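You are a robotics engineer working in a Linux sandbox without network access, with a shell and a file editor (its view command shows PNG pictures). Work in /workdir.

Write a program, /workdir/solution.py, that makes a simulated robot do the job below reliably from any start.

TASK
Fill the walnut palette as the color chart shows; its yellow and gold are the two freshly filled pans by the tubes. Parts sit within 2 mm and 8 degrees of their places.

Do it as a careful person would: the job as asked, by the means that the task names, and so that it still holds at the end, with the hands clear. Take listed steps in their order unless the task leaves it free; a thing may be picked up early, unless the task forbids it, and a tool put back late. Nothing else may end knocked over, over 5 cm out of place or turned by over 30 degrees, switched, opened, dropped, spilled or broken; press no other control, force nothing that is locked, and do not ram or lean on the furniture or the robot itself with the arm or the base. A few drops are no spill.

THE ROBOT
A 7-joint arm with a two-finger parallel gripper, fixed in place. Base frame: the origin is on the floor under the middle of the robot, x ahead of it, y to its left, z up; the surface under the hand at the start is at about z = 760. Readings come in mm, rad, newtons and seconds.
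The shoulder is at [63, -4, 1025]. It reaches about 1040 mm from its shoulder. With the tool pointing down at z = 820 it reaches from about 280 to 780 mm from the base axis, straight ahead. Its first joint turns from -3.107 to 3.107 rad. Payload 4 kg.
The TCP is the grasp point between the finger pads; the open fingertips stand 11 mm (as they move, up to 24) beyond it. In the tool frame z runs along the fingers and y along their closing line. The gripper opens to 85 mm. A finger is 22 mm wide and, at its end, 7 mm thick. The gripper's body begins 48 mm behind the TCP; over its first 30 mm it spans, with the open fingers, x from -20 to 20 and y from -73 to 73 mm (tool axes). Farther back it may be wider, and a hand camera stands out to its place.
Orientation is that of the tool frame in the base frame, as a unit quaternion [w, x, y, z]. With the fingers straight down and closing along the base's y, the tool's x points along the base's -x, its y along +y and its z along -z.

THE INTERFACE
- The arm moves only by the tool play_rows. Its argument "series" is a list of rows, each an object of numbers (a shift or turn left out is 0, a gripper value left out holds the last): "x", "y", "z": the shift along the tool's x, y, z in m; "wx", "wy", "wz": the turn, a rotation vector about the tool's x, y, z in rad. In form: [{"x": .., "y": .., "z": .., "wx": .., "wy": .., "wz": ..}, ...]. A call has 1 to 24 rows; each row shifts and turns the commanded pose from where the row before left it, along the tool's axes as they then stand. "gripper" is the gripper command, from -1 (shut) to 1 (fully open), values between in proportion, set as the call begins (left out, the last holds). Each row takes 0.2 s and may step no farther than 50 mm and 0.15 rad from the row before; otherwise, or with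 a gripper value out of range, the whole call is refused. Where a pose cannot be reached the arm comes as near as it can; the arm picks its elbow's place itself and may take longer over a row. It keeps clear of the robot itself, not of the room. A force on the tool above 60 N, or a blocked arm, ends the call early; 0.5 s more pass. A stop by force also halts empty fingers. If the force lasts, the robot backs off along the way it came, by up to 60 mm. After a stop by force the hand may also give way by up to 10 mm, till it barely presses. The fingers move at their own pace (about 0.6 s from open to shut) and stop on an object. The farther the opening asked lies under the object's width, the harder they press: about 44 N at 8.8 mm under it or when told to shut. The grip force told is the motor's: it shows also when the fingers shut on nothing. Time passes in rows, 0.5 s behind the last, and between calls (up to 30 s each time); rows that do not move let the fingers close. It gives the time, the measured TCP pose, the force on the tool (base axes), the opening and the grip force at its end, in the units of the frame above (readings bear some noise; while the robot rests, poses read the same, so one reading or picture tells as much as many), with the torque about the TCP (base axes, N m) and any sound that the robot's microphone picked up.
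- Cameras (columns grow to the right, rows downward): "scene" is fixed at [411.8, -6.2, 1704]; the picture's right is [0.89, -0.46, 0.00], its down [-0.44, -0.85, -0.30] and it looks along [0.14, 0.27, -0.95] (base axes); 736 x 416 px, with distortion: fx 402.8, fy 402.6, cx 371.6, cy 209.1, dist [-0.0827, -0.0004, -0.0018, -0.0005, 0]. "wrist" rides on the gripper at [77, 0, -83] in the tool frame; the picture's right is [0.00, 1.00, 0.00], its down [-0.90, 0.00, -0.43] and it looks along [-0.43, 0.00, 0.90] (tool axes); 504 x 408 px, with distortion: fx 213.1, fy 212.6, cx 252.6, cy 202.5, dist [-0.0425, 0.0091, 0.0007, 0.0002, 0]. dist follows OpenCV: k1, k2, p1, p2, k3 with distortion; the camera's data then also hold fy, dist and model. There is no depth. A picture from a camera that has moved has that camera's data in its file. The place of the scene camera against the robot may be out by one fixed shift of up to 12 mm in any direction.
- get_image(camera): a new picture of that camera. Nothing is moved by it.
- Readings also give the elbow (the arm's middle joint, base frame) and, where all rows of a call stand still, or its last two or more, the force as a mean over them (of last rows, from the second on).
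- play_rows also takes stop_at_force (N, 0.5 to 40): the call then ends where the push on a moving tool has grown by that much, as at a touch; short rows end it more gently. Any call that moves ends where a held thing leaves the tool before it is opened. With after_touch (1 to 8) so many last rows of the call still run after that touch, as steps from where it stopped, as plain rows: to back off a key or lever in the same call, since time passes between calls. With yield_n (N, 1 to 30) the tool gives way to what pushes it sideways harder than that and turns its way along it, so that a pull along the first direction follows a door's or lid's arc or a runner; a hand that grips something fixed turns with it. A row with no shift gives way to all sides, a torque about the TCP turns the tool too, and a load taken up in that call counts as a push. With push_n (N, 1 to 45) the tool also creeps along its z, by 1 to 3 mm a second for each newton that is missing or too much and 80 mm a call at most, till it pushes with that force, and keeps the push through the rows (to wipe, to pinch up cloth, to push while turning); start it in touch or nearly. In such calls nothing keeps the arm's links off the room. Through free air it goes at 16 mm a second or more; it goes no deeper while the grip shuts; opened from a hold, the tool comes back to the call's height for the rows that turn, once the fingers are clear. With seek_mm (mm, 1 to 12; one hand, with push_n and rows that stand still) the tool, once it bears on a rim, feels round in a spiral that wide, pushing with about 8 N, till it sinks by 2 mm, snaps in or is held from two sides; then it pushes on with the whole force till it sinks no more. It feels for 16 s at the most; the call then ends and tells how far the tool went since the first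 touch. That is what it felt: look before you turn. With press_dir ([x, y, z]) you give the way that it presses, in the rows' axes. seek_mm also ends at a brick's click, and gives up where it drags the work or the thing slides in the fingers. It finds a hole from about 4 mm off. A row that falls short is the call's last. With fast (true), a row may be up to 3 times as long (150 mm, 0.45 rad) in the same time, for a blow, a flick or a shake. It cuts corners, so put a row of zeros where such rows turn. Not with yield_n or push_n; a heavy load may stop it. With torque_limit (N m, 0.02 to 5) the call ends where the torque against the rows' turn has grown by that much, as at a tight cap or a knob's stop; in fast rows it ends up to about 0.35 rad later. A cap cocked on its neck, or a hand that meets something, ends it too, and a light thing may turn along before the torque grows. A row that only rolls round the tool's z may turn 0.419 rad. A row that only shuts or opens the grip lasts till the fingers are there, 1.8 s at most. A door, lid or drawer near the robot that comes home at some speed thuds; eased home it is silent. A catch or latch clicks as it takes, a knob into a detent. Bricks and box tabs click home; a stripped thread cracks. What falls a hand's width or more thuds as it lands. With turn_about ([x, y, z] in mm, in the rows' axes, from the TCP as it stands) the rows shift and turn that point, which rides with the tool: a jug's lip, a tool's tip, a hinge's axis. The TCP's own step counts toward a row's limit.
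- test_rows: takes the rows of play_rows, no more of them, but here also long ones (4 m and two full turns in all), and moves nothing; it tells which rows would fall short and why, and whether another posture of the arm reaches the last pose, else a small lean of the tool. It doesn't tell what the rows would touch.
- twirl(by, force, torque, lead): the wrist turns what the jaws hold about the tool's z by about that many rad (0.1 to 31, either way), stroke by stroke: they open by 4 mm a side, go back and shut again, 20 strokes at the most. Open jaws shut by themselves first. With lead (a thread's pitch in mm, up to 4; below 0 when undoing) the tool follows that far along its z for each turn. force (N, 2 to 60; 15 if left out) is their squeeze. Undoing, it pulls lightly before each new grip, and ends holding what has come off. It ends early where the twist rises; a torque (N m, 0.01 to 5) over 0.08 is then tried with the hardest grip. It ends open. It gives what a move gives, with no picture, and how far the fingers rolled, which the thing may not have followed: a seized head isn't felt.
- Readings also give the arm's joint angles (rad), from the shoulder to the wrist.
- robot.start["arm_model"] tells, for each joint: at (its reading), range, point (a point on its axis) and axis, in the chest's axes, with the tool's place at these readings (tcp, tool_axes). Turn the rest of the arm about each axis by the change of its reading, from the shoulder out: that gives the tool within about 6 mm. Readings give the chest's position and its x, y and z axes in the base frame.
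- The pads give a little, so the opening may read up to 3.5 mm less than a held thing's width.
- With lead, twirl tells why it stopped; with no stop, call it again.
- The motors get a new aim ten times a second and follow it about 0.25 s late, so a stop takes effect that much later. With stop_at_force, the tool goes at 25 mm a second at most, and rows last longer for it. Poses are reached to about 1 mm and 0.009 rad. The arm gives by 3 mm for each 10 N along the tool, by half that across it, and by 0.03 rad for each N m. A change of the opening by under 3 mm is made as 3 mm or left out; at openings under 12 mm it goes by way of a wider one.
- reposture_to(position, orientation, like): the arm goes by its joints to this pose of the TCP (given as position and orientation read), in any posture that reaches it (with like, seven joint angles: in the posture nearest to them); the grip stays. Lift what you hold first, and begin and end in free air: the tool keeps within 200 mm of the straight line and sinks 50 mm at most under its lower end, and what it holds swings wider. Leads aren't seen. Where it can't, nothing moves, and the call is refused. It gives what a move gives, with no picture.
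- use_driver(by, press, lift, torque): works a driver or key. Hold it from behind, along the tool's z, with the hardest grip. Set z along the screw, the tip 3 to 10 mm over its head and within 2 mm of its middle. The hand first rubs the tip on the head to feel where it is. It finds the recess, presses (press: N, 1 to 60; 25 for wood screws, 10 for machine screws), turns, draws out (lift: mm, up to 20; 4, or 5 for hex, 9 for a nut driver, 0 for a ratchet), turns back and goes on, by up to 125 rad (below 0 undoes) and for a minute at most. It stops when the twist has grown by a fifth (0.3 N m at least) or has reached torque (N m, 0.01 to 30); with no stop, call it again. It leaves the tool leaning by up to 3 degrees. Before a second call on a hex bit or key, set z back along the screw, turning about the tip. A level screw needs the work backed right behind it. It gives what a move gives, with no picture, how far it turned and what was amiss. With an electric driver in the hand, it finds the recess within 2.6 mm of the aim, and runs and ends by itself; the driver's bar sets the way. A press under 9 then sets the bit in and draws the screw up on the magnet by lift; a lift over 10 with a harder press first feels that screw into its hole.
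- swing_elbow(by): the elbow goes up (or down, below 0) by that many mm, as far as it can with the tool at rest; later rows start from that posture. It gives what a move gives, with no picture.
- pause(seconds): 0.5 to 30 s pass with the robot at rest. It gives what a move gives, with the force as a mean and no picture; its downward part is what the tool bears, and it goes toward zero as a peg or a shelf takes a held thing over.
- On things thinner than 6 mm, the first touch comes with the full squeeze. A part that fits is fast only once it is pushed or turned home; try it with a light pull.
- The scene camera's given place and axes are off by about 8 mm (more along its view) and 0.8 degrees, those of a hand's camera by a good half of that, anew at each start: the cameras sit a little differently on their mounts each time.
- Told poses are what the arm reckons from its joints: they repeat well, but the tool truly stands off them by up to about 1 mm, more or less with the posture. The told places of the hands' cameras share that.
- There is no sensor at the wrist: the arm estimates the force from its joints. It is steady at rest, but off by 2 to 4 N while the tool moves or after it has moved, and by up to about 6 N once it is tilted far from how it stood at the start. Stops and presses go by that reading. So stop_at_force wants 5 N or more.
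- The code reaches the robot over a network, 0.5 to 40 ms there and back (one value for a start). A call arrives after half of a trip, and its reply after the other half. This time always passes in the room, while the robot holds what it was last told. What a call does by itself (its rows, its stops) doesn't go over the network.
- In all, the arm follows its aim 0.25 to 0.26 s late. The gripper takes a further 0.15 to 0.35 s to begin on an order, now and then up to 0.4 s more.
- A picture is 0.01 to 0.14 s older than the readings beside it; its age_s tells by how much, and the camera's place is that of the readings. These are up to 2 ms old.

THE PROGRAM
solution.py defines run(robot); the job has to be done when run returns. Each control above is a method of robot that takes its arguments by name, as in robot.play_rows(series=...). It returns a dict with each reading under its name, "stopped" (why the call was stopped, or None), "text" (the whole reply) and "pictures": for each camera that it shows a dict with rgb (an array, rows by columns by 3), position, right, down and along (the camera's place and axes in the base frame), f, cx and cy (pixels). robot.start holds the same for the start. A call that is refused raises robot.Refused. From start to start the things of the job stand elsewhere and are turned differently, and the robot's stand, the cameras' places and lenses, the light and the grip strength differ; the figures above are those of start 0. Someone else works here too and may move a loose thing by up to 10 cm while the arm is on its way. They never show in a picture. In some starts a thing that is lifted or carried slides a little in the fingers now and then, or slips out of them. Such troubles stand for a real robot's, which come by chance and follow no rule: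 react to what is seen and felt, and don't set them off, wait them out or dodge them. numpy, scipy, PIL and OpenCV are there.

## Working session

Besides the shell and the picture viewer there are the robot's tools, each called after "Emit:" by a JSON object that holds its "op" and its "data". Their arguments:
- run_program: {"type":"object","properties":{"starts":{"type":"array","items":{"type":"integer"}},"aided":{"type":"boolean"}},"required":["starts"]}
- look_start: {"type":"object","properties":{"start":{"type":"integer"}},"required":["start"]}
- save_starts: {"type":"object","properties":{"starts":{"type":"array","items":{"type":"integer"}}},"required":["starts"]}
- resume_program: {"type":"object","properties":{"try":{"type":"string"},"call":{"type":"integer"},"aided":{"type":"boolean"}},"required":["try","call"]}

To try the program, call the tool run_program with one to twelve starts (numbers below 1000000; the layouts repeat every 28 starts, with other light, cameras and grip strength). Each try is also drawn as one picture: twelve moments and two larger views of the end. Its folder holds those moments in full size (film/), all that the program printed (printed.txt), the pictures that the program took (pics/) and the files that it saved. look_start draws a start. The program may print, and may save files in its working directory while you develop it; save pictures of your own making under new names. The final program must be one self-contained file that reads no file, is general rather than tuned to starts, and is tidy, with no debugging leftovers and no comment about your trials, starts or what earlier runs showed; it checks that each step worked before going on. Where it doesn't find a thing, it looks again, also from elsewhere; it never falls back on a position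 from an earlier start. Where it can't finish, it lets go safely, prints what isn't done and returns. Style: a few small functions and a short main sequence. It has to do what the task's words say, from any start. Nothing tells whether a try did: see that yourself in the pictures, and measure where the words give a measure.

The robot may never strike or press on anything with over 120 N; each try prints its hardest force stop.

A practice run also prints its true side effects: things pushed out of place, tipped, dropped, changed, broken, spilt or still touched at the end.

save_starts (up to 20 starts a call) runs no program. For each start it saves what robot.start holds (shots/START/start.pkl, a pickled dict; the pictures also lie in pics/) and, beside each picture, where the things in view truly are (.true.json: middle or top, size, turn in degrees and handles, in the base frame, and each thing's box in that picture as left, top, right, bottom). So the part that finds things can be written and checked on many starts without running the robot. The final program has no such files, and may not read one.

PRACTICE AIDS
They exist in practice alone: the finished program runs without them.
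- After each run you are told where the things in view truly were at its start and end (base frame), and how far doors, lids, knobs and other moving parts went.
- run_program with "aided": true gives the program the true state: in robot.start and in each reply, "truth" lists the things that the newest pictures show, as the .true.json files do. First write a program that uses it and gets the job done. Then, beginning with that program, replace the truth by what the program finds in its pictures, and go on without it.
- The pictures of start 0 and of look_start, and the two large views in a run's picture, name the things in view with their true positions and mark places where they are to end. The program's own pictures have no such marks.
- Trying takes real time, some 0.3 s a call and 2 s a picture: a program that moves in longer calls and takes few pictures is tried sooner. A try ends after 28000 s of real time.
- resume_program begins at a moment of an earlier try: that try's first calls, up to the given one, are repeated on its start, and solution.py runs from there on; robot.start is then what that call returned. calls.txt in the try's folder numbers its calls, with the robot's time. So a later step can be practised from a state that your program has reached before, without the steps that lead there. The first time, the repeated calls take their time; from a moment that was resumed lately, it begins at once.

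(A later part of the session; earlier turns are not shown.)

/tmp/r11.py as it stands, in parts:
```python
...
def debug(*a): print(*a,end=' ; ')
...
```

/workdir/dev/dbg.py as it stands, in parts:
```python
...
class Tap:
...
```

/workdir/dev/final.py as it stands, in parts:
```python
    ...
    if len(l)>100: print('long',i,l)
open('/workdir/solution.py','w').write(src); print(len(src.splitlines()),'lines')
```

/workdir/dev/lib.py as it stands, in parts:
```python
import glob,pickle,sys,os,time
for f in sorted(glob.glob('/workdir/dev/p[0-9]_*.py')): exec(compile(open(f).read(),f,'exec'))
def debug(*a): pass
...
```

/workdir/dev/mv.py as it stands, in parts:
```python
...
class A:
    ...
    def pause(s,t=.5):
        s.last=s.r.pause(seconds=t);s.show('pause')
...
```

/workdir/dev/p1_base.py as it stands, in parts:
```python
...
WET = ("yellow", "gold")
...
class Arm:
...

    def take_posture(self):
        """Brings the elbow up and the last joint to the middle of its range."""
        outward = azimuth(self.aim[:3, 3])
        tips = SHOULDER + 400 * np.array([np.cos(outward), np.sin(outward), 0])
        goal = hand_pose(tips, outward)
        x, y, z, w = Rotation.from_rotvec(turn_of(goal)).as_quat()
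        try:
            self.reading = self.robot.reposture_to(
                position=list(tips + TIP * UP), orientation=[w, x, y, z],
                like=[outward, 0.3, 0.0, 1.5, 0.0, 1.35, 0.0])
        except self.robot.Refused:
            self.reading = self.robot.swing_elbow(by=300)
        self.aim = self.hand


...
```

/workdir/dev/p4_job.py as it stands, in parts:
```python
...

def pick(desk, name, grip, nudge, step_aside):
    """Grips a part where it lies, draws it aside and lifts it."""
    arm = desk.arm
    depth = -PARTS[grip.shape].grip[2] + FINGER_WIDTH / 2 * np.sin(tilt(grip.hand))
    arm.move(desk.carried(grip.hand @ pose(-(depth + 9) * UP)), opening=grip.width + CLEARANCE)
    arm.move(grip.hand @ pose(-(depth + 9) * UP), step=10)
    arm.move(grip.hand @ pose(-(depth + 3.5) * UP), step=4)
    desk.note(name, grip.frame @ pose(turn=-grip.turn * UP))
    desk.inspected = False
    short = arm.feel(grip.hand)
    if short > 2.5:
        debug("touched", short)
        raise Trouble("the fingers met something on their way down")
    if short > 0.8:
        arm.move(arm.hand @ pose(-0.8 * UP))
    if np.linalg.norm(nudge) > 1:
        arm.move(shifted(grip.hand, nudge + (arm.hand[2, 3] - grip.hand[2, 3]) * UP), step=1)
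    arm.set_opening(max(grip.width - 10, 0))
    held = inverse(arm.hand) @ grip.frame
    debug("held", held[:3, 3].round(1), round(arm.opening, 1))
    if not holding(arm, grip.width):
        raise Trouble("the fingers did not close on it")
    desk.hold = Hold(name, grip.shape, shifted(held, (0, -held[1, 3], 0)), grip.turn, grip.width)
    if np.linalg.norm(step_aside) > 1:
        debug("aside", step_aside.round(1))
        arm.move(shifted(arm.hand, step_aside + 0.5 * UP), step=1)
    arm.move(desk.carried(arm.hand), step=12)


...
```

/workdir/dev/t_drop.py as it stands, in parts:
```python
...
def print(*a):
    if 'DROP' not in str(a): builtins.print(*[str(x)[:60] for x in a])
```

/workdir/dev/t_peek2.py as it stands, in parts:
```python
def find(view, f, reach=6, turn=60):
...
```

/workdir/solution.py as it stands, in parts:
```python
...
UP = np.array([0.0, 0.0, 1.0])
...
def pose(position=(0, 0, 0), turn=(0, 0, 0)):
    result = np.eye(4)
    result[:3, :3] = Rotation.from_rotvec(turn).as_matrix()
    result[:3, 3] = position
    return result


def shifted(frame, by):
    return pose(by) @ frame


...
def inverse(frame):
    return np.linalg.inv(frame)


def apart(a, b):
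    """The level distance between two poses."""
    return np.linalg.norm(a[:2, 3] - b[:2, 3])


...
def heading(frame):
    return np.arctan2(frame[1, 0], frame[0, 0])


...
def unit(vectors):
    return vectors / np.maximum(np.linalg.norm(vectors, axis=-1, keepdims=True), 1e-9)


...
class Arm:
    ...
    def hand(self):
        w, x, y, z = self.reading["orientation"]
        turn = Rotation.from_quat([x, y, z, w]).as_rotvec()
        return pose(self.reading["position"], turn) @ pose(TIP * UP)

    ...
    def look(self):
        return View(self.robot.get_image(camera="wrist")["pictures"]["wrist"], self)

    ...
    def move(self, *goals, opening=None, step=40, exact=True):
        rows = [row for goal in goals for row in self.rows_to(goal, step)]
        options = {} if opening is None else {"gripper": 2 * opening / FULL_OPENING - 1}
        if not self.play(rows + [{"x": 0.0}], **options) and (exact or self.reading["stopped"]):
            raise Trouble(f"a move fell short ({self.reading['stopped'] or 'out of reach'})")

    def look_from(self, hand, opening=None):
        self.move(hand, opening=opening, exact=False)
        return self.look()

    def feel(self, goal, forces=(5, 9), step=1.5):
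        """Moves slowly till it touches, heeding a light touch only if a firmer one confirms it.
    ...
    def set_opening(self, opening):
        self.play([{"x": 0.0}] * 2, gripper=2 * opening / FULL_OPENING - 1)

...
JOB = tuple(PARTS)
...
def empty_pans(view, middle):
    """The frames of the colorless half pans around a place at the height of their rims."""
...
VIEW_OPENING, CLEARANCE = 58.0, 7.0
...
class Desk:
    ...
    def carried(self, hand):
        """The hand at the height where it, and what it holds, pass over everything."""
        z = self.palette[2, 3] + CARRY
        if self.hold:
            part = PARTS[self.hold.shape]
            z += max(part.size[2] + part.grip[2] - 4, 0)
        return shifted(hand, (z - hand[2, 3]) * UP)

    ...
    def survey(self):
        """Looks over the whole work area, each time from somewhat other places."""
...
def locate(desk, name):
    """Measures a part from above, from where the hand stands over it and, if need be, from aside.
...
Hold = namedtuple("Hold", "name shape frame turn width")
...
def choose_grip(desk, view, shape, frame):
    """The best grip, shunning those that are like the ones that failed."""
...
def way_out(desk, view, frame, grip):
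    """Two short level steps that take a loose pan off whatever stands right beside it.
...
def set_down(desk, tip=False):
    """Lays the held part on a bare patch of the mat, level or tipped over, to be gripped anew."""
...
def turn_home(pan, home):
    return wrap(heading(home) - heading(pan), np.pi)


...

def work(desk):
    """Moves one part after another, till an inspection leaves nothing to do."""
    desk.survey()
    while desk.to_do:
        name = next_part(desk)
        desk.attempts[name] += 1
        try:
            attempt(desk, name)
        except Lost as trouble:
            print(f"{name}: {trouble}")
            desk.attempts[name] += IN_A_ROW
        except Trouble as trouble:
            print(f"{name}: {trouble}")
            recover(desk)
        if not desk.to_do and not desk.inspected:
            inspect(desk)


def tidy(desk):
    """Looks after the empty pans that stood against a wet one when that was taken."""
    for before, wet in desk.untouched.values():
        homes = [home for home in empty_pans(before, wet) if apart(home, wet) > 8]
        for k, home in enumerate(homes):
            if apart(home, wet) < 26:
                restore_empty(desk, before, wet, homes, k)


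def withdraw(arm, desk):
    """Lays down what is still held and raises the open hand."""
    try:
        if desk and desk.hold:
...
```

View /tmp/a.png

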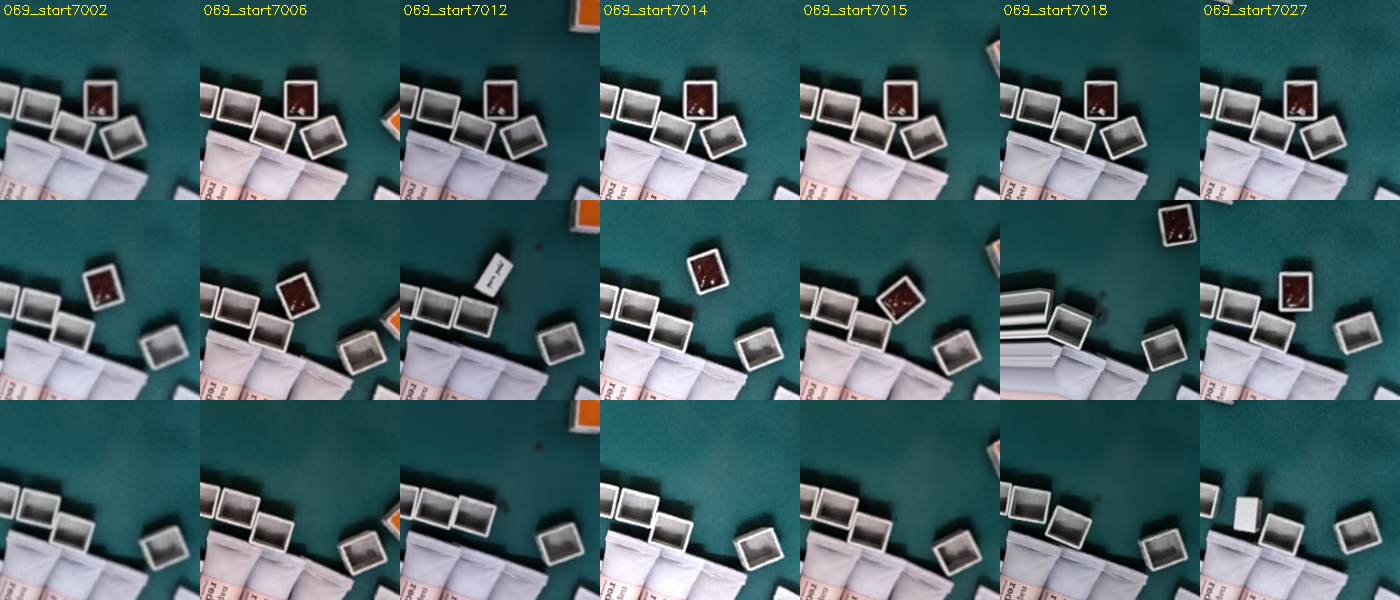

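```bash
cd /workdir; python3 - <<'E'
f=open('/workdir/dev/t_peek2.py').read(); f=f[:f.index('def run')]
open('/workdir/dev/t_step.py','w').write(f+'''
def work(desk):
    desk.survey(); arm = desk.arm
    before, shape, wet = locate(desk, 'gold')
    homes = sorted([h for h in empty_pans(before, wet) if 8 < apart(h, wet) < 26], key=lambda h: -abs(turn_home(h, wet)) * 0 + np.sign(np.cross(h[:3, 3] - wet[:3, 3], desk.palette[:3, 3] - wet[:3, 3])[2]))
    grip = choose_grip(desk, before, shape, wet)
    nudge, step = way_out(desk, before, wet, grip)
    out = []
    def check(tag, rest):
        if rest: arm.robot.pause(seconds=rest)
        v = arm.look(); ds = [inverse(f) @ find(v, f) for f in homes]
        off = (arm.hand[:3, 3] - grip.hand[:3, 3])
        out.append(f'{tag}{off @ unit(step):.1f}:' + ','.join(f'{np.degrees(heading(d)):.0f}/{np.linalg.norm(d[:2, 3]):.0f}' for d in ds))
    depth = 4.3
    arm.move(desk.carried(grip.hand @ pose(-(depth + 9) * UP)), opening=grip.width + CLEARANCE)
    arm.move(grip.hand @ pose(-(depth + 9) * UP), step=10)
    arm.move(grip.hand @ pose(-(depth + 3.5) * UP), step=4)
    arm.feel(grip.hand)
    PLAN
    held = inverse(arm.hand) @ grip.frame
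    desk.hold = Hold('gold', grip.shape, shifted(inverse(grip.hand) @ grip.frame, 0 * UP), grip.turn, grip.width)
    arm.move(desk.carried(arm.hand), step=12)
    set_down(desk)
    end = arm.look_from(before.hand, VIEW_OPENING)
    pans = empty_pans(end, wet)
    print(*out, 'END', [(round(apart(p, h)), round(np.degrees(turn_home(p, h)))) for h in homes for p in [min(pans, key=lambda p: apart(p, h))]])
    desk.filled = dict.fromkeys(JOB)
_run = run
def run(robot): _run(Tap(robot))
''')
E
cat > /tmp/mkstep.py <<'E'
import sys,glob
plan=open('/tmp/plan.txt').read().strip('\n').replace('\n','\n    ')
src=''.join(open(f).read() for f in sorted(glob.glob('/workdir/dev/p[0-9]_*.py')))+open('/workdir/dev/dbg.py').read()+open('/workdir/dev/t_step.py').read().replace('PLAN',plan)
compile(src,'s','exec'); open('/workdir/solution.py','w').write(src)
E
cat > /tmp/plan.txt <<'E'
arm.move(shifted(grip.hand, nudge), step=1)
arm.set_opening(grip.width - 10)
check('shut', 4)
for k in (0.8, 1.6, 2.4, 3.2, 4.2):
    arm.move(shifted(grip.hand, nudge + k * unit(step) + 0.1 * k * UP), step=1)
    check('a', 1)
arm.move(shifted(arm.hand, 14 * UP), step=12)
check('up', 0)
E
python3 /tmp/mkstep.py
```

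```text
(no output)
```

Emit:
{"op": "run_program", "data": {"starts": [7002,7006,7012,7014,7015,8418,8423,7027]}}

```text
start 7002: the program ran to its end; ended at 124 s after 79 calls; force stops 0; side effects: none; picture: runs/070_start7002/film.png
truly, at the start (base frame, mm): arylide yellow deep half pan middle [486.0, 370.0, 765.0], turned 159.0 degrees; quinacridone gold half pan middle [592.0, 324.0, 765.0], turned 57.0 degrees; scarlet half pan middle [686.0, 107.0, 768.0], turned -58.0 degrees; rose half pan middle [364.0, 284.0, 771.0], turned 145.0 degrees; violet half pan middle [733.0, 6.0, 771.0], turned 170.0 degrees; cobalt half pan middle [528.0, -42.0, 771.0], turned 145.0 degrees; olive half pan middle [366.0, 366.0, 771.0], turned 54.0 degrees; slate half pan middle [306.0, 182.0, 771.0], turned -172.0 degrees; lemon whole pan middle [692.0, -50.0, 771.0], turned 90.0 degrees; orange whole pan middle [398.0, 335.0, 771.0], turned 42.0 degrees; crimson whole pan middle [611.0, 31.0, 771.0], turned 48.0 degrees; prussian whole pan middle [310.0, 357.0, 770.0], turned 32.0 degrees; turquoise whole pan middle [564.0, -71.0, 771.0], turned 107.0 degrees; emerald whole pan middle [306.0, 243.0, 771.0], turned 51.0 degrees; chestnut whole pan middle [430.0, 303.0, 771.0], turned 36.0 degrees; black whole pan middle [643.0, 0.0, 771.0], turned 54.0 degrees
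truly, at the end (base frame, mm): arylide yellow deep half pan middle [486.0, 370.0, 765.0], turned 159.0 degrees; scarlet half pan middle [686.0, 108.0, 768.0], turned -58.0 degrees; rose half pan middle [364.0, 284.0, 771.0], turned 145.0 degrees; violet half pan middle [733.0, 6.0, 771.0], turned 170.0 degrees; cobalt half pan middle [528.0, -42.0, 771.0], turned 145.0 degrees; olive half pan middle [366.0, 366.0, 771.0], turned 54.0 degrees; slate half pan middle [306.0, 182.0, 771.0], turned -172.0 degrees; lemon whole pan middle [692.0, -50.0, 771.0], turned 90.0 degrees; orange whole pan middle [398.0, 335.0, 771.0], turned 42.0 degrees; crimson whole pan middle [611.0, 31.0, 771.0], turned 48.0 degrees; prussian whole pan middle [310.0, 357.0, 770.0], turned 32.0 degrees; turquoise whole pan middle [564.0, -71.0, 771.0], turned 107.0 degrees; emerald whole pan middle [306.0, 243.0, 771.0], turned 51.0 degrees; chestnut whole pan middle [430.0, 303.0, 771.0], turned 36.0 degrees; black whole pan middle [643.0, 0.0, 771.0], turned 54.0 degrees; buff half pan middle [396.0, 255.0, 771.0], turned 144.0 degrees
shut-0.1:1/0,1/1 a1.5:1/0,1/1 a1.4:1/0,1/1 a2.2:1/0,1/1 a4.3:1/0,1/1 a4.4:1/0,0/1 up4.6:1/0,1/1 END [(0, 0), (0, 0)]
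The palette is filled.

start 7006: the program ran to its end; ended at 124 s after 80 calls; force stops 0; side effects: none; picture: runs/070_start7006/film.png
truly, at the start (base frame, mm): arylide yellow deep half pan middle [596.0, 66.0, 765.0], turned -36.0 degrees; quinacridone gold half pan middle [598.0, 10.0, 765.0], turned 12.0 degrees; scarlet half pan middle [462.0, -222.0, 771.0], turned -170.0 degrees; rose half pan middle [429.0, 164.0, 771.0], turned 80.0 degrees; violet half pan middle [468.0, -300.0, 771.0], turned -2.0 degrees; cobalt half pan middle [338.0, -210.0, 771.0], turned -2.0 degrees; olive half pan middle [483.0, 236.0, 769.0], turned 143.0 degrees; slate half pan middle [338.0, 110.0, 771.0], turned 2.0 degrees; lemon whole pan middle [379.0, -307.0, 771.0], turned -138.0 degrees; orange whole pan middle [511.0, 174.0, 769.0], turned 24.0 degrees; crimson whole pan middle [404.0, -210.0, 771.0], turned 3.0 degrees; prussian whole pan middle [436.0, 239.0, 769.0], turned 38.0 degrees; turquoise whole pan middle [345.0, -244.0, 771.0], turned 18.0 degrees; emerald whole pan middle [300.0, 159.0, 771.0], turned 96.0 degrees; chestnut whole pan middle [468.0, 110.0, 771.0], turned -9.0 degrees; black whole pan middle [404.0, -255.0, 771.0], turned 9.0 degrees
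truly, at the end (base frame, mm): arylide yellow deep half pan middle [596.0, 66.0, 765.0], turned -36.0 degrees; quinacridone gold half pan middle [390.0, 171.0, 771.0], turned 0.0 degrees; rose half pan middle [429.0, 164.0, 771.0], turned 80.0 degrees; olive half pan middle [483.0, 236.0, 769.0], turned 144.0 degrees; slate half pan middle [338.0, 110.0, 771.0], turned 2.0 degrees; orange whole pan middle [511.0, 174.0, 769.0], turned 24.0 degrees; prussian whole pan middle [436.0, 239.0, 769.0], turned 38.0 degrees; emerald whole pan middle [300.0, 159.0, 771.0], turned 96.0 degrees; chestnut whole pan middle [468.0, 110.0, 771.0], turned -9.0 degrees; buff half pan middle [419.0, 127.0, 771.0], turned 97.0 degrees; pocket brush middle [323.0, -25.0, 777.0], turned 0.0 degrees; quinacridone burnt orange half pan middle [614.0, 25.0, 765.0], turned -56.0 degrees; quinacridone red half pan middle [616.0, -1.0, 765.0], turned -98.0 degrees; arylide yellow deep tube middle [674.0, 63.0, 768.0], turned -105.0 degrees; quinacridone burnt orange tube middle [667.0, 22.0, 768.0], turned -97.0 degrees; naphthol red half pan middle [608.0, -20.0, 765.0], turned -92.0 degrees
shut0.6:2/0,1/0 a0.5:2/1,2/1 a3.0:1/1,2/1 a3.0:0/1,2/1 a3.0:1/1,2/1 a4.1:2/1,2/1 up5.1:2/1,1/1 END [(0, 0), (0, 0)]
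The palette is filled.

start 7012: the program ran to its end; ended at 126 s after 80 calls; force stops 0; side effects: none; picture: runs/070_start7012/film.png
truly, at the start (base frame, mm): arylide yellow deep half pan middle [564.0, 417.0, 765.0], turned -128.0 degrees; quinacridone gold half pan middle [628.0, 430.0, 765.0], turned 57.0 degrees; scarlet half pan middle [692.0, 182.0, 771.0], turned 46.0 degrees; rose half pan middle [388.0, 395.0, 771.0], turned 42.0 degrees; violet half pan middle [755.0, 119.0, 771.0], turned 43.0 degrees; cobalt half pan middle [584.0, 35.0, 770.0], turned -174.0 degrees; olive half pan middle [402.0, 496.0, 771.0], turned 3.0 degrees; slate half pan middle [349.0, 303.0, 771.0], turned -21.0 degrees; lemon whole pan middle [736.0, 64.0, 771.0], turned -74.0 degrees; orange whole pan middle [433.0, 441.0, 771.0], turned 42.0 degrees; crimson whole pan middle [646.0, 137.0, 771.0], turned 48.0 degrees; prussian whole pan middle [322.0, 429.0, 771.0], turned -6.0 degrees; turquoise whole pan middle [631.0, 59.0, 771.0], turned 37.0 degrees; emerald whole pan middle [342.0, 349.0, 771.0], turned 51.0 degrees; chestnut whole pan middle [465.0, 409.0, 771.0], turned 36.0 degrees; black whole pan middle [678.0, 105.0, 771.0], turned 54.0 degrees
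truly, at the end (base frame, mm): arylide yellow deep half pan middle [564.0, 417.0, 765.0], turned -128.0 degrees; quinacridone gold half pan middle [409.0, 350.0, 771.0], turned 44.0 degrees; scarlet half pan middle [692.0, 182.0, 771.0], turned 46.0 degrees; rose half pan middle [388.0, 395.0, 771.0], turned 42.0 degrees; violet half pan middle [755.0, 119.0, 771.0], turned 43.0 degrees; cobalt half pan middle [584.0, 35.0, 770.0], turned -174.0 degrees; olive half pan middle [402.0, 496.0, 771.0], turned 3.0 degrees; slate half pan middle [349.0, 303.0, 771.0], turned -21.0 degrees; lemon whole pan middle [736.0, 64.0, 771.0], turned -75.0 degrees; orange whole pan middle [433.0, 441.0, 771.0], turned 42.0 degrees; crimson whole pan middle [646.0, 137.0, 771.0], turned 48.0 degrees; turquoise whole pan middle [631.0, 59.0, 771.0], turned 37.0 degrees; emerald whole pan middle [342.0, 349.0, 771.0], turned 51.0 degrees; chestnut whole pan middle [465.0, 409.0, 771.0], turned 36.0 degrees; black whole pan middle [678.0, 105.0, 771.0], turned 54.0 degrees; buff half pan middle [429.0, 380.0, 771.0], turned 175.0 degrees
shut0.1:2/1,2/1 a1.5:3/1,1/1 a2.2:2/1,2/1 a3.3:3/0,2/1 a4.0:2/0,1/1 a4.8:3/0,2/1 up5.1:2/0,2/1 END [(1, -3), (1, 0)]
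The palette is filled.

start 7014: the program ran to its end; ended at 129 s after 82 calls; force stops 0; side effects: none; picture: runs/070_start7014/film.png
truly, at the start (base frame, mm): arylide yellow deep half pan middle [415.0, 596.0, 765.0], turned 27.0 degrees; quinacridone gold half pan middle [522.0, 536.0, 765.0], turned 57.0 degrees; scarlet half pan middle [585.0, 288.0, 771.0], turned 46.0 degrees; rose half pan middle [282.0, 501.0, 771.0], turned 42.0 degrees; violet half pan middle [669.0, 260.0, 768.0], turned 141.0 degrees; cobalt half pan middle [494.0, 197.0, 771.0], turned 43.0 degrees; olive half pan middle [296.0, 578.0, 771.0], turned 54.0 degrees; slate half pan middle [254.0, 422.0, 771.0], turned -42.0 degrees; lemon whole pan middle [628.0, 190.0, 771.0], turned -16.0 degrees; orange whole pan middle [372.0, 564.0, 769.0], turned -93.0 degrees; crimson whole pan middle [540.0, 243.0, 771.0], turned 48.0 degrees; prussian whole pan middle [198.0, 536.0, 769.0], turned -151.0 degrees; turquoise whole pan middle [486.0, 141.0, 771.0], turned -84.0 degrees; emerald whole pan middle [206.0, 461.0, 771.0], turned -4.0 degrees; chestnut whole pan middle [382.0, 516.0, 771.0], turned -130.0 degrees; black whole pan middle [572.0, 211.0, 771.0], turned 54.0 degrees
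truly, at the end (base frame, mm): arylide yellow deep half pan middle [415.0, 596.0, 765.0], turned 27.0 degrees; quinacridone gold half pan middle [569.0, 173.0, 771.0], turned 45.0 degrees; scarlet half pan middle [585.0, 289.0, 771.0], turned 46.0 degrees; rose half pan middle [282.0, 501.0, 771.0], turned 42.0 degrees; violet half pan middle [669.0, 261.0, 768.0], turned 142.0 degrees; cobalt half pan middle [494.0, 197.0, 771.0], turned 43.0 degrees; olive half pan middle [296.0, 578.0, 771.0], turned 54.0 degrees; slate half pan middle [254.0, 422.0, 771.0], turned -42.0 degrees; lemon whole pan middle [628.0, 190.0, 771.0], turned -16.0 degrees; orange whole pan middle [372.0, 564.0, 769.0], turned -93.0 degrees; crimson whole pan middle [540.0, 243.0, 771.0], turned 48.0 degrees; prussian whole pan middle [198.0, 535.0, 768.0], turned -149.0 degrees; turquoise whole pan middle [486.0, 141.0, 771.0], turned -84.0 degrees; emerald whole pan middle [206.0, 461.0, 771.0], turned -4.0 degrees; chestnut whole pan middle [326.0, 523.0, 771.0], turned -128.0 degrees; black whole pan middle [572.0, 211.0, 771.0], turned 54.0 degrees
shut0.4:1/0,2/1 a1.7:2/1,1/1 a1.6:1/0,2/1 a2.5:2/0,2/1 a3.7:2/0,2/1 a4.7:1/0,2/0 up5.2:2/0,2/0 END [(0, 0), (0, 0)]
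The palette is filled.

start 7015: the program ran to its end; ended at 124 s after 80 calls; force stops 0; side effects: none; picture: runs/070_start7015/film.png
truly, at the start (base frame, mm): arylide yellow deep half pan middle [564.0, -39.0, 765.0], turned -144.0 degrees; quinacridone gold half pan middle [598.0, -90.0, 765.0], turned 12.0 degrees; scarlet half pan middle [468.0, -310.0, 771.0], turned 1.0 degrees; rose half pan middle [404.0, 55.0, 771.0], turned -3.0 degrees; violet half pan middle [455.0, -434.0, 769.0], turned -85.0 degrees; cobalt half pan middle [349.0, -275.0, 771.0], turned -170.0 degrees; olive half pan middle [497.0, 118.0, 771.0], turned -108.0 degrees; slate half pan middle [338.0, 10.0, 771.0], turned 2.0 degrees; lemon whole pan middle [368.0, -437.0, 769.0], turned 22.0 degrees; orange whole pan middle [468.0, 55.0, 771.0], turned -3.0 degrees; crimson whole pan middle [384.0, -316.0, 771.0], turned -23.0 degrees; prussian whole pan middle [406.0, 125.0, 771.0], turned 66.0 degrees; turquoise whole pan middle [302.0, -398.0, 771.0], turned -56.0 degrees; emerald whole pan middle [308.0, 74.0, 771.0], turned -4.0 degrees; chestnut whole pan middle [506.0, 11.0, 770.0], turned 161.0 degrees; black whole pan middle [404.0, -355.0, 771.0], turned 9.0 degrees
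truly, at the end (base frame, mm): arylide yellow deep half pan middle [564.0, -39.0, 765.0], turned -144.0 degrees; quinacridone gold half pan middle [456.0, 11.0, 771.0], turned 1.0 degrees; scarlet half pan middle [468.0, -310.0, 771.0], turned 1.0 degrees; rose half pan middle [404.0, 55.0, 771.0], turned -3.0 degrees; violet half pan middle [455.0, -434.0, 769.0], turned -85.0 degrees; cobalt half pan middle [349.0, -275.0, 771.0], turned -170.0 degrees; olive half pan middle [497.0, 118.0, 771.0], turned -108.0 degrees; slate half pan middle [338.0, 10.0, 771.0], turned 2.0 degrees; lemon whole pan middle [368.0, -437.0, 769.0], turned 22.0 degrees; orange whole pan middle [468.0, 55.0, 771.0], turned -3.0 degrees; crimson whole pan middle [384.0, -316.0, 771.0], turned -23.0 degrees; prussian whole pan middle [406.0, 125.0, 771.0], turned 66.0 degrees; turquoise whole pan middle [302.0, -398.0, 771.0], turned -56.0 degrees; emerald whole pan middle [308.0, 74.0, 771.0], turned -4.0 degrees; chestnut whole pan middle [506.0, 11.0, 770.0], turned 161.0 degrees; black whole pan middle [404.0, -355.0, 771.0], turned 9.0 degrees
shut0.7:3/1,2/0 a1.1:3/1,0/0 a1.5:3/1,0/1 a1.9:3/0,0/1 a3.1:3/1,2/1 a5.1:3/1,1/1 up6.0:3/1,1/1 END [(1, -3), (0, 0)]
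The palette is filled.

start 8418: the program ran to its end; ended at 124 s after 80 calls; force stops 0; side effects: none; picture: runs/070_start8418/film.png
truly, at the start (base frame, mm): arylide yellow deep half pan middle [552.0, -59.0, 765.0], turned 128.0 degrees; quinacridone gold half pan middle [598.0, -140.0, 765.0], turned 12.0 degrees; scarlet half pan middle [495.0, -369.0, 771.0], turned 128.0 degrees; rose half pan middle [384.0, -5.0, 771.0], turned -50.0 degrees; violet half pan middle [470.0, -465.0, 771.0], turned 98.0 degrees; cobalt half pan middle [281.0, -378.0, 768.0], turned -70.0 degrees; olive half pan middle [495.0, 53.0, 771.0], turned -80.0 degrees; slate half pan middle [285.0, -28.0, 769.0], turned -179.0 degrees; lemon whole pan middle [376.0, -447.0, 771.0], turned -108.0 degrees; orange whole pan middle [468.0, 5.0, 771.0], turned -3.0 degrees; crimson whole pan middle [419.0, -364.0, 771.0], turned -101.0 degrees; prussian whole pan middle [442.0, 90.0, 769.0], turned -31.0 degrees; turquoise whole pan middle [338.0, -405.0, 771.0], turned -8.0 degrees; emerald whole pan middle [338.0, 5.0, 771.0], turned 6.0 degrees; chestnut whole pan middle [468.0, -40.0, 771.0], turned -9.0 degrees; black whole pan middle [404.0, -405.0, 771.0], turned 9.0 degrees
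truly, at the end (base frame, mm): arylide yellow deep half pan middle [552.0, -59.0, 765.0], turned 128.0 degrees; quinacridone gold half pan middle [428.0, 23.0, 771.0], turned 0.0 degrees; scarlet half pan middle [495.0, -369.0, 771.0], turned 128.0 degrees; rose half pan middle [384.0, -5.0, 771.0], turned -50.0 degrees; violet half pan middle [470.0, -465.0, 771.0], turned 98.0 degrees; cobalt half pan middle [281.0, -378.0, 768.0], turned -70.0 degrees; olive half pan middle [495.0, 53.0, 771.0], turned -80.0 degrees; slate half pan middle [285.0, -28.0, 769.0], turned -180.0 degrees; lemon whole pan middle [376.0, -447.0, 771.0], turned -108.0 degrees; orange whole pan middle [468.0, 5.0, 771.0], turned -3.0 degrees; crimson whole pan middle [419.0, -364.0, 771.0], turned -101.0 degrees; prussian whole pan middle [442.0, 90.0, 769.0], turned -31.0 degrees; turquoise whole pan middle [338.0, -405.0, 771.0], turned -8.0 degrees; emerald whole pan middle [338.0, 5.0, 771.0], turned 6.0 degrees; chestnut whole pan middle [468.0, -40.0, 771.0], turned -9.0 degrees; black whole pan middle [404.0, -405.0, 771.0], turned 9.0 degrees
shut0.6:3/0,2/1 a1.1:3/0,2/1 a2.3:3/0,1/0 a2.4:3/0,2/1 a3.1:3/0,2/1 a5.0:4/0,2/0 up5.1:2/0,1/1 END [(1, -3), (1, 0)]
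The palette is filled.

start 8423: the program ran to its end; ended at 128 s after 82 calls; force stops 0; side effects: none; picture: runs/070_start8423/film.png
truly, at the start (base frame, mm): arylide yellow deep half pan middle [518.0, 342.0, 765.0], turned -8.0 degrees; quinacridone gold half pan middle [522.0, 394.0, 765.0], turned 57.0 degrees; scarlet half pan middle [609.0, 161.0, 771.0], turned 0.0 degrees; rose half pan middle [282.0, 360.0, 771.0], turned 42.0 degrees; violet half pan middle [649.0, 83.0, 771.0], turned 43.0 degrees; cobalt half pan middle [471.0, 78.0, 771.0], turned -123.0 degrees; olive half pan middle [316.0, 468.0, 770.0], turned -72.0 degrees; slate half pan middle [233.0, 234.0, 768.0], turned -76.0 degrees; lemon whole pan middle [614.0, 21.0, 771.0], turned 81.0 degrees; orange whole pan middle [310.0, 402.0, 771.0], turned 151.0 degrees; crimson whole pan middle [540.0, 102.0, 771.0], turned 48.0 degrees; prussian whole pan middle [250.0, 392.0, 771.0], turned 38.0 degrees; turquoise whole pan middle [541.0, 19.0, 771.0], turned -94.0 degrees; emerald whole pan middle [194.0, 308.0, 771.0], turned -58.0 degrees; chestnut whole pan middle [359.0, 373.0, 771.0], turned 36.0 degrees; black whole pan middle [572.0, 70.0, 771.0], turned 54.0 degrees
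truly, at the end (base frame, mm): arylide yellow deep half pan middle [518.0, 342.0, 765.0], turned -8.0 degrees; quinacridone gold half pan middle [573.0, 142.0, 771.0], turned 45.0 degrees; scarlet half pan middle [609.0, 161.0, 771.0], turned 0.0 degrees; rose half pan middle [282.0, 360.0, 771.0], turned 42.0 degrees; violet half pan middle [649.0, 83.0, 771.0], turned 43.0 degrees; cobalt half pan middle [471.0, 78.0, 771.0], turned -123.0 degrees; olive half pan middle [316.0, 468.0, 770.0], turned -72.0 degrees; slate half pan middle [233.0, 234.0, 768.0], turned -76.0 degrees; lemon whole pan middle [614.0, 21.0, 771.0], turned 81.0 degrees; orange whole pan middle [310.0, 402.0, 771.0], turned 151.0 degrees; crimson whole pan middle [540.0, 102.0, 771.0], turned 48.0 degrees; turquoise whole pan middle [541.0, 19.0, 771.0], turned -94.0 degrees; emerald whole pan middle [194.0, 308.0, 771.0], turned -58.0 degrees; chestnut whole pan middle [359.0, 373.0, 771.0], turned 36.0 degrees; black whole pan middle [572.0, 70.0, 771.0], turned 54.0 degrees; buff half pan middle [314.0, 328.0, 771.0], turned 51.0 degrees
shut-0.1:3/1,2/1 a1.5:3/1,2/1 a2.2:2/1,2/0 a2.3:3/1,1/1 a4.1:2/1,1/0 a4.6:3/1,2/1 up4.1:1/1,1/1 END [(1, -3), (0, 0)]
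The palette is filled.

start 7027: the program ran to its end; ended at 127 s after 80 calls; force stops 0; side effects: none; picture: runs/070_start7027/film.png
truly, at the start (base frame, mm): arylide yellow deep half pan middle [451.0, 391.0, 765.0], turned -137.0 degrees; quinacridone gold half pan middle [451.0, 465.0, 765.0], turned 57.0 degrees; scarlet half pan middle [515.0, 218.0, 771.0], turned 46.0 degrees; rose half pan middle [241.0, 453.0, 771.0], turned -95.0 degrees; violet half pan middle [578.0, 154.0, 771.0], turned 43.0 degrees; cobalt half pan middle [429.0, 148.0, 771.0], turned -11.0 degrees; olive half pan middle [225.0, 508.0, 771.0], turned 54.0 degrees; slate half pan middle [147.0, 321.0, 768.0], turned -68.0 degrees; lemon whole pan middle [554.0, 117.0, 771.0], turned -111.0 degrees; orange whole pan middle [274.0, 511.0, 769.0], turned 138.0 degrees; crimson whole pan middle [470.0, 173.0, 771.0], turned 48.0 degrees; prussian whole pan middle [196.0, 487.0, 771.0], turned 123.0 degrees; turquoise whole pan middle [429.0, 58.0, 771.0], turned 79.0 degrees; emerald whole pan middle [176.0, 405.0, 771.0], turned 56.0 degrees; chestnut whole pan middle [301.0, 450.0, 771.0], turned -142.0 degrees; black whole pan middle [501.0, 141.0, 771.0], turned 54.0 degrees
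truly, at the end (base frame, mm): arylide yellow deep half pan middle [451.0, 391.0, 765.0], turned -137.0 degrees; quinacridone gold half pan middle [209.0, 444.0, 771.0], turned 45.0 degrees; scarlet half pan middle [515.0, 218.0, 771.0], turned 46.0 degrees; rose half pan middle [241.0, 453.0, 771.0], turned -95.0 degrees; violet half pan middle [578.0, 154.0, 771.0], turned 43.0 degrees; cobalt half pan middle [429.0, 148.0, 771.0], turned -11.0 degrees; olive half pan middle [225.0, 508.0, 771.0], turned 54.0 degrees; slate half pan middle [147.0, 321.0, 768.0], turned -68.0 degrees; lemon whole pan middle [554.0, 117.0, 771.0], turned -111.0 degrees; orange whole pan middle [274.0, 511.0, 769.0], turned 138.0 degrees; crimson whole pan middle [470.0, 173.0, 771.0], turned 48.0 degrees; prussian whole pan middle [196.0, 487.0, 771.0], turned 123.0 degrees; turquoise whole pan middle [429.0, 58.0, 771.0], turned 79.0 degrees; emerald whole pan middle [176.0, 405.0, 771.0], turned 56.0 degrees; chestnut whole pan middle [301.0, 450.0, 771.0], turned -142.0 degrees; black whole pan middle [501.0, 141.0, 771.0], turned 54.0 degrees
shut-0.1:2/0,1/1 a1.1:2/0,2/1 a2.2:2/0,2/1 a2.2:2/0,1/1 a3.7:2/0,1/0 a4.5:2/0,1/1 up4.6:2/0,1/1 END [(0, 0), (0, 0)]
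The palette is filled.
```

```bash
cd /workdir; python3 - <<'E'
p='/workdir/dev/p1_base.py'; s=open(p).read()
s=s.replace('''    def take_posture(self):''','''    def rest(self, seconds):
        self.reading = self.robot.pause(seconds=seconds)

    def take_posture(self):''')
open(p,'w').write(s)
p='/workdir/dev/p4_job.py'; s=open(p).read()
s=s.replace('''def pick(desk, name, grip, nudge, step_aside):''','''def ease_off(arm, step_aside):
    """Draws a wet pan off its light neighbors bit by bit, and lets all settle in between."""
    start = arm.hand
    arm.rest(4.5)
    for distance in (0.8, 1.6, 2.4, 3.2, 4.2):
        arm.move(shifted(start, distance * (unit(step_aside) + 0.1 * UP)), step=1)
        arm.rest(1.6)


def pick(desk, name, grip, nudge, step_aside):''')
s=s.replace('''    if np.linalg.norm(step_aside) > 1:
        debug("aside", step_aside.round(1))
        arm.move(''','''    if np.linalg.norm(step_aside) > 1 and name in WET:
        ease_off(arm, step_aside)
    elif np.linalg.norm(step_aside) > 1:
        arm.move(''').replace("neighbours","neighbors")
open(p,'w').write(s)
E
python3 dev/final.py; grep -n "neighbou\|colour\|centre" solution.py | wc -l; grep -n "def pick" -A32 solution.py; cp solution.py final_v4.py; rm -rf dev_bak8; cp -r dev dev_bak8
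```

```text
1540 lines
20
1201:def pick(desk, name, grip, nudge, step_aside):
1202-    """Grips a part where it lies, draws it aside and lifts it."""
1203-    arm = desk.arm
1204-    depth = -PARTS[grip.shape].grip[2] + FINGER_WIDTH / 2 * np.sin(tilt(grip.hand))
1205-    arm.move(desk.carried(grip.hand @ pose(-(depth + 9) * UP)), opening=grip.width + CLEARANCE)
1206-    arm.move(grip.hand @ pose(-(depth + 9) * UP), step=10)
1207-    arm.move(grip.hand @ pose(-(depth + 3.5) * UP), step=4)
1208-    desk.note(name, grip.frame @ pose(turn=-grip.turn * UP))
1209-    desk.inspected = False
1210-    short = arm.feel(grip.hand)
1211-    if short > 2.5:
1212-        raise Trouble("the fingers met something on their way down")
1213-    if short > 0.8:
1214-        arm.move(arm.hand @ pose(-0.8 * UP))
1215-    if np.linalg.norm(nudge) > 1:
1216-        arm.move(shifted(grip.hand, nudge + (arm.hand[2, 3] - grip.hand[2, 3]) * UP), step=1)
1217-    arm.set_opening(max(grip.width - 10, 0))
1218-    held = inverse(arm.hand) @ grip.frame
1219-    if not holding(arm, grip.width):
1220-        raise Trouble("the fingers did not close on it")
1221-    desk.hold = Hold(name, grip.shape, shifted(held, (0, -held[1, 3], 0)), grip.turn, grip.width)
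1222-    if np.linalg.norm(step_aside) > 1 and name in WET:
1223-        ease_off(arm, step_aside)
1224-    elif np.linalg.norm(step_aside) > 1:
1225-        arm.move(shifted(arm.hand, step_aside + 0.5 * UP), step=1)
1226-    arm.move(desk.carried(arm.hand), step=12)
1227-
1228-
1229-def stroke(desk, hand, shift, turn=0.0):
1230-    """Presses the shut fingers on a thing's top, at this pose, then shifts and turns them."""
1231-    arm = desk.arm
1232-    arm.move(desk.carried(hand), opening=4)
1233-    arm.move(shifted(hand, 12 * UP), step=10)
```

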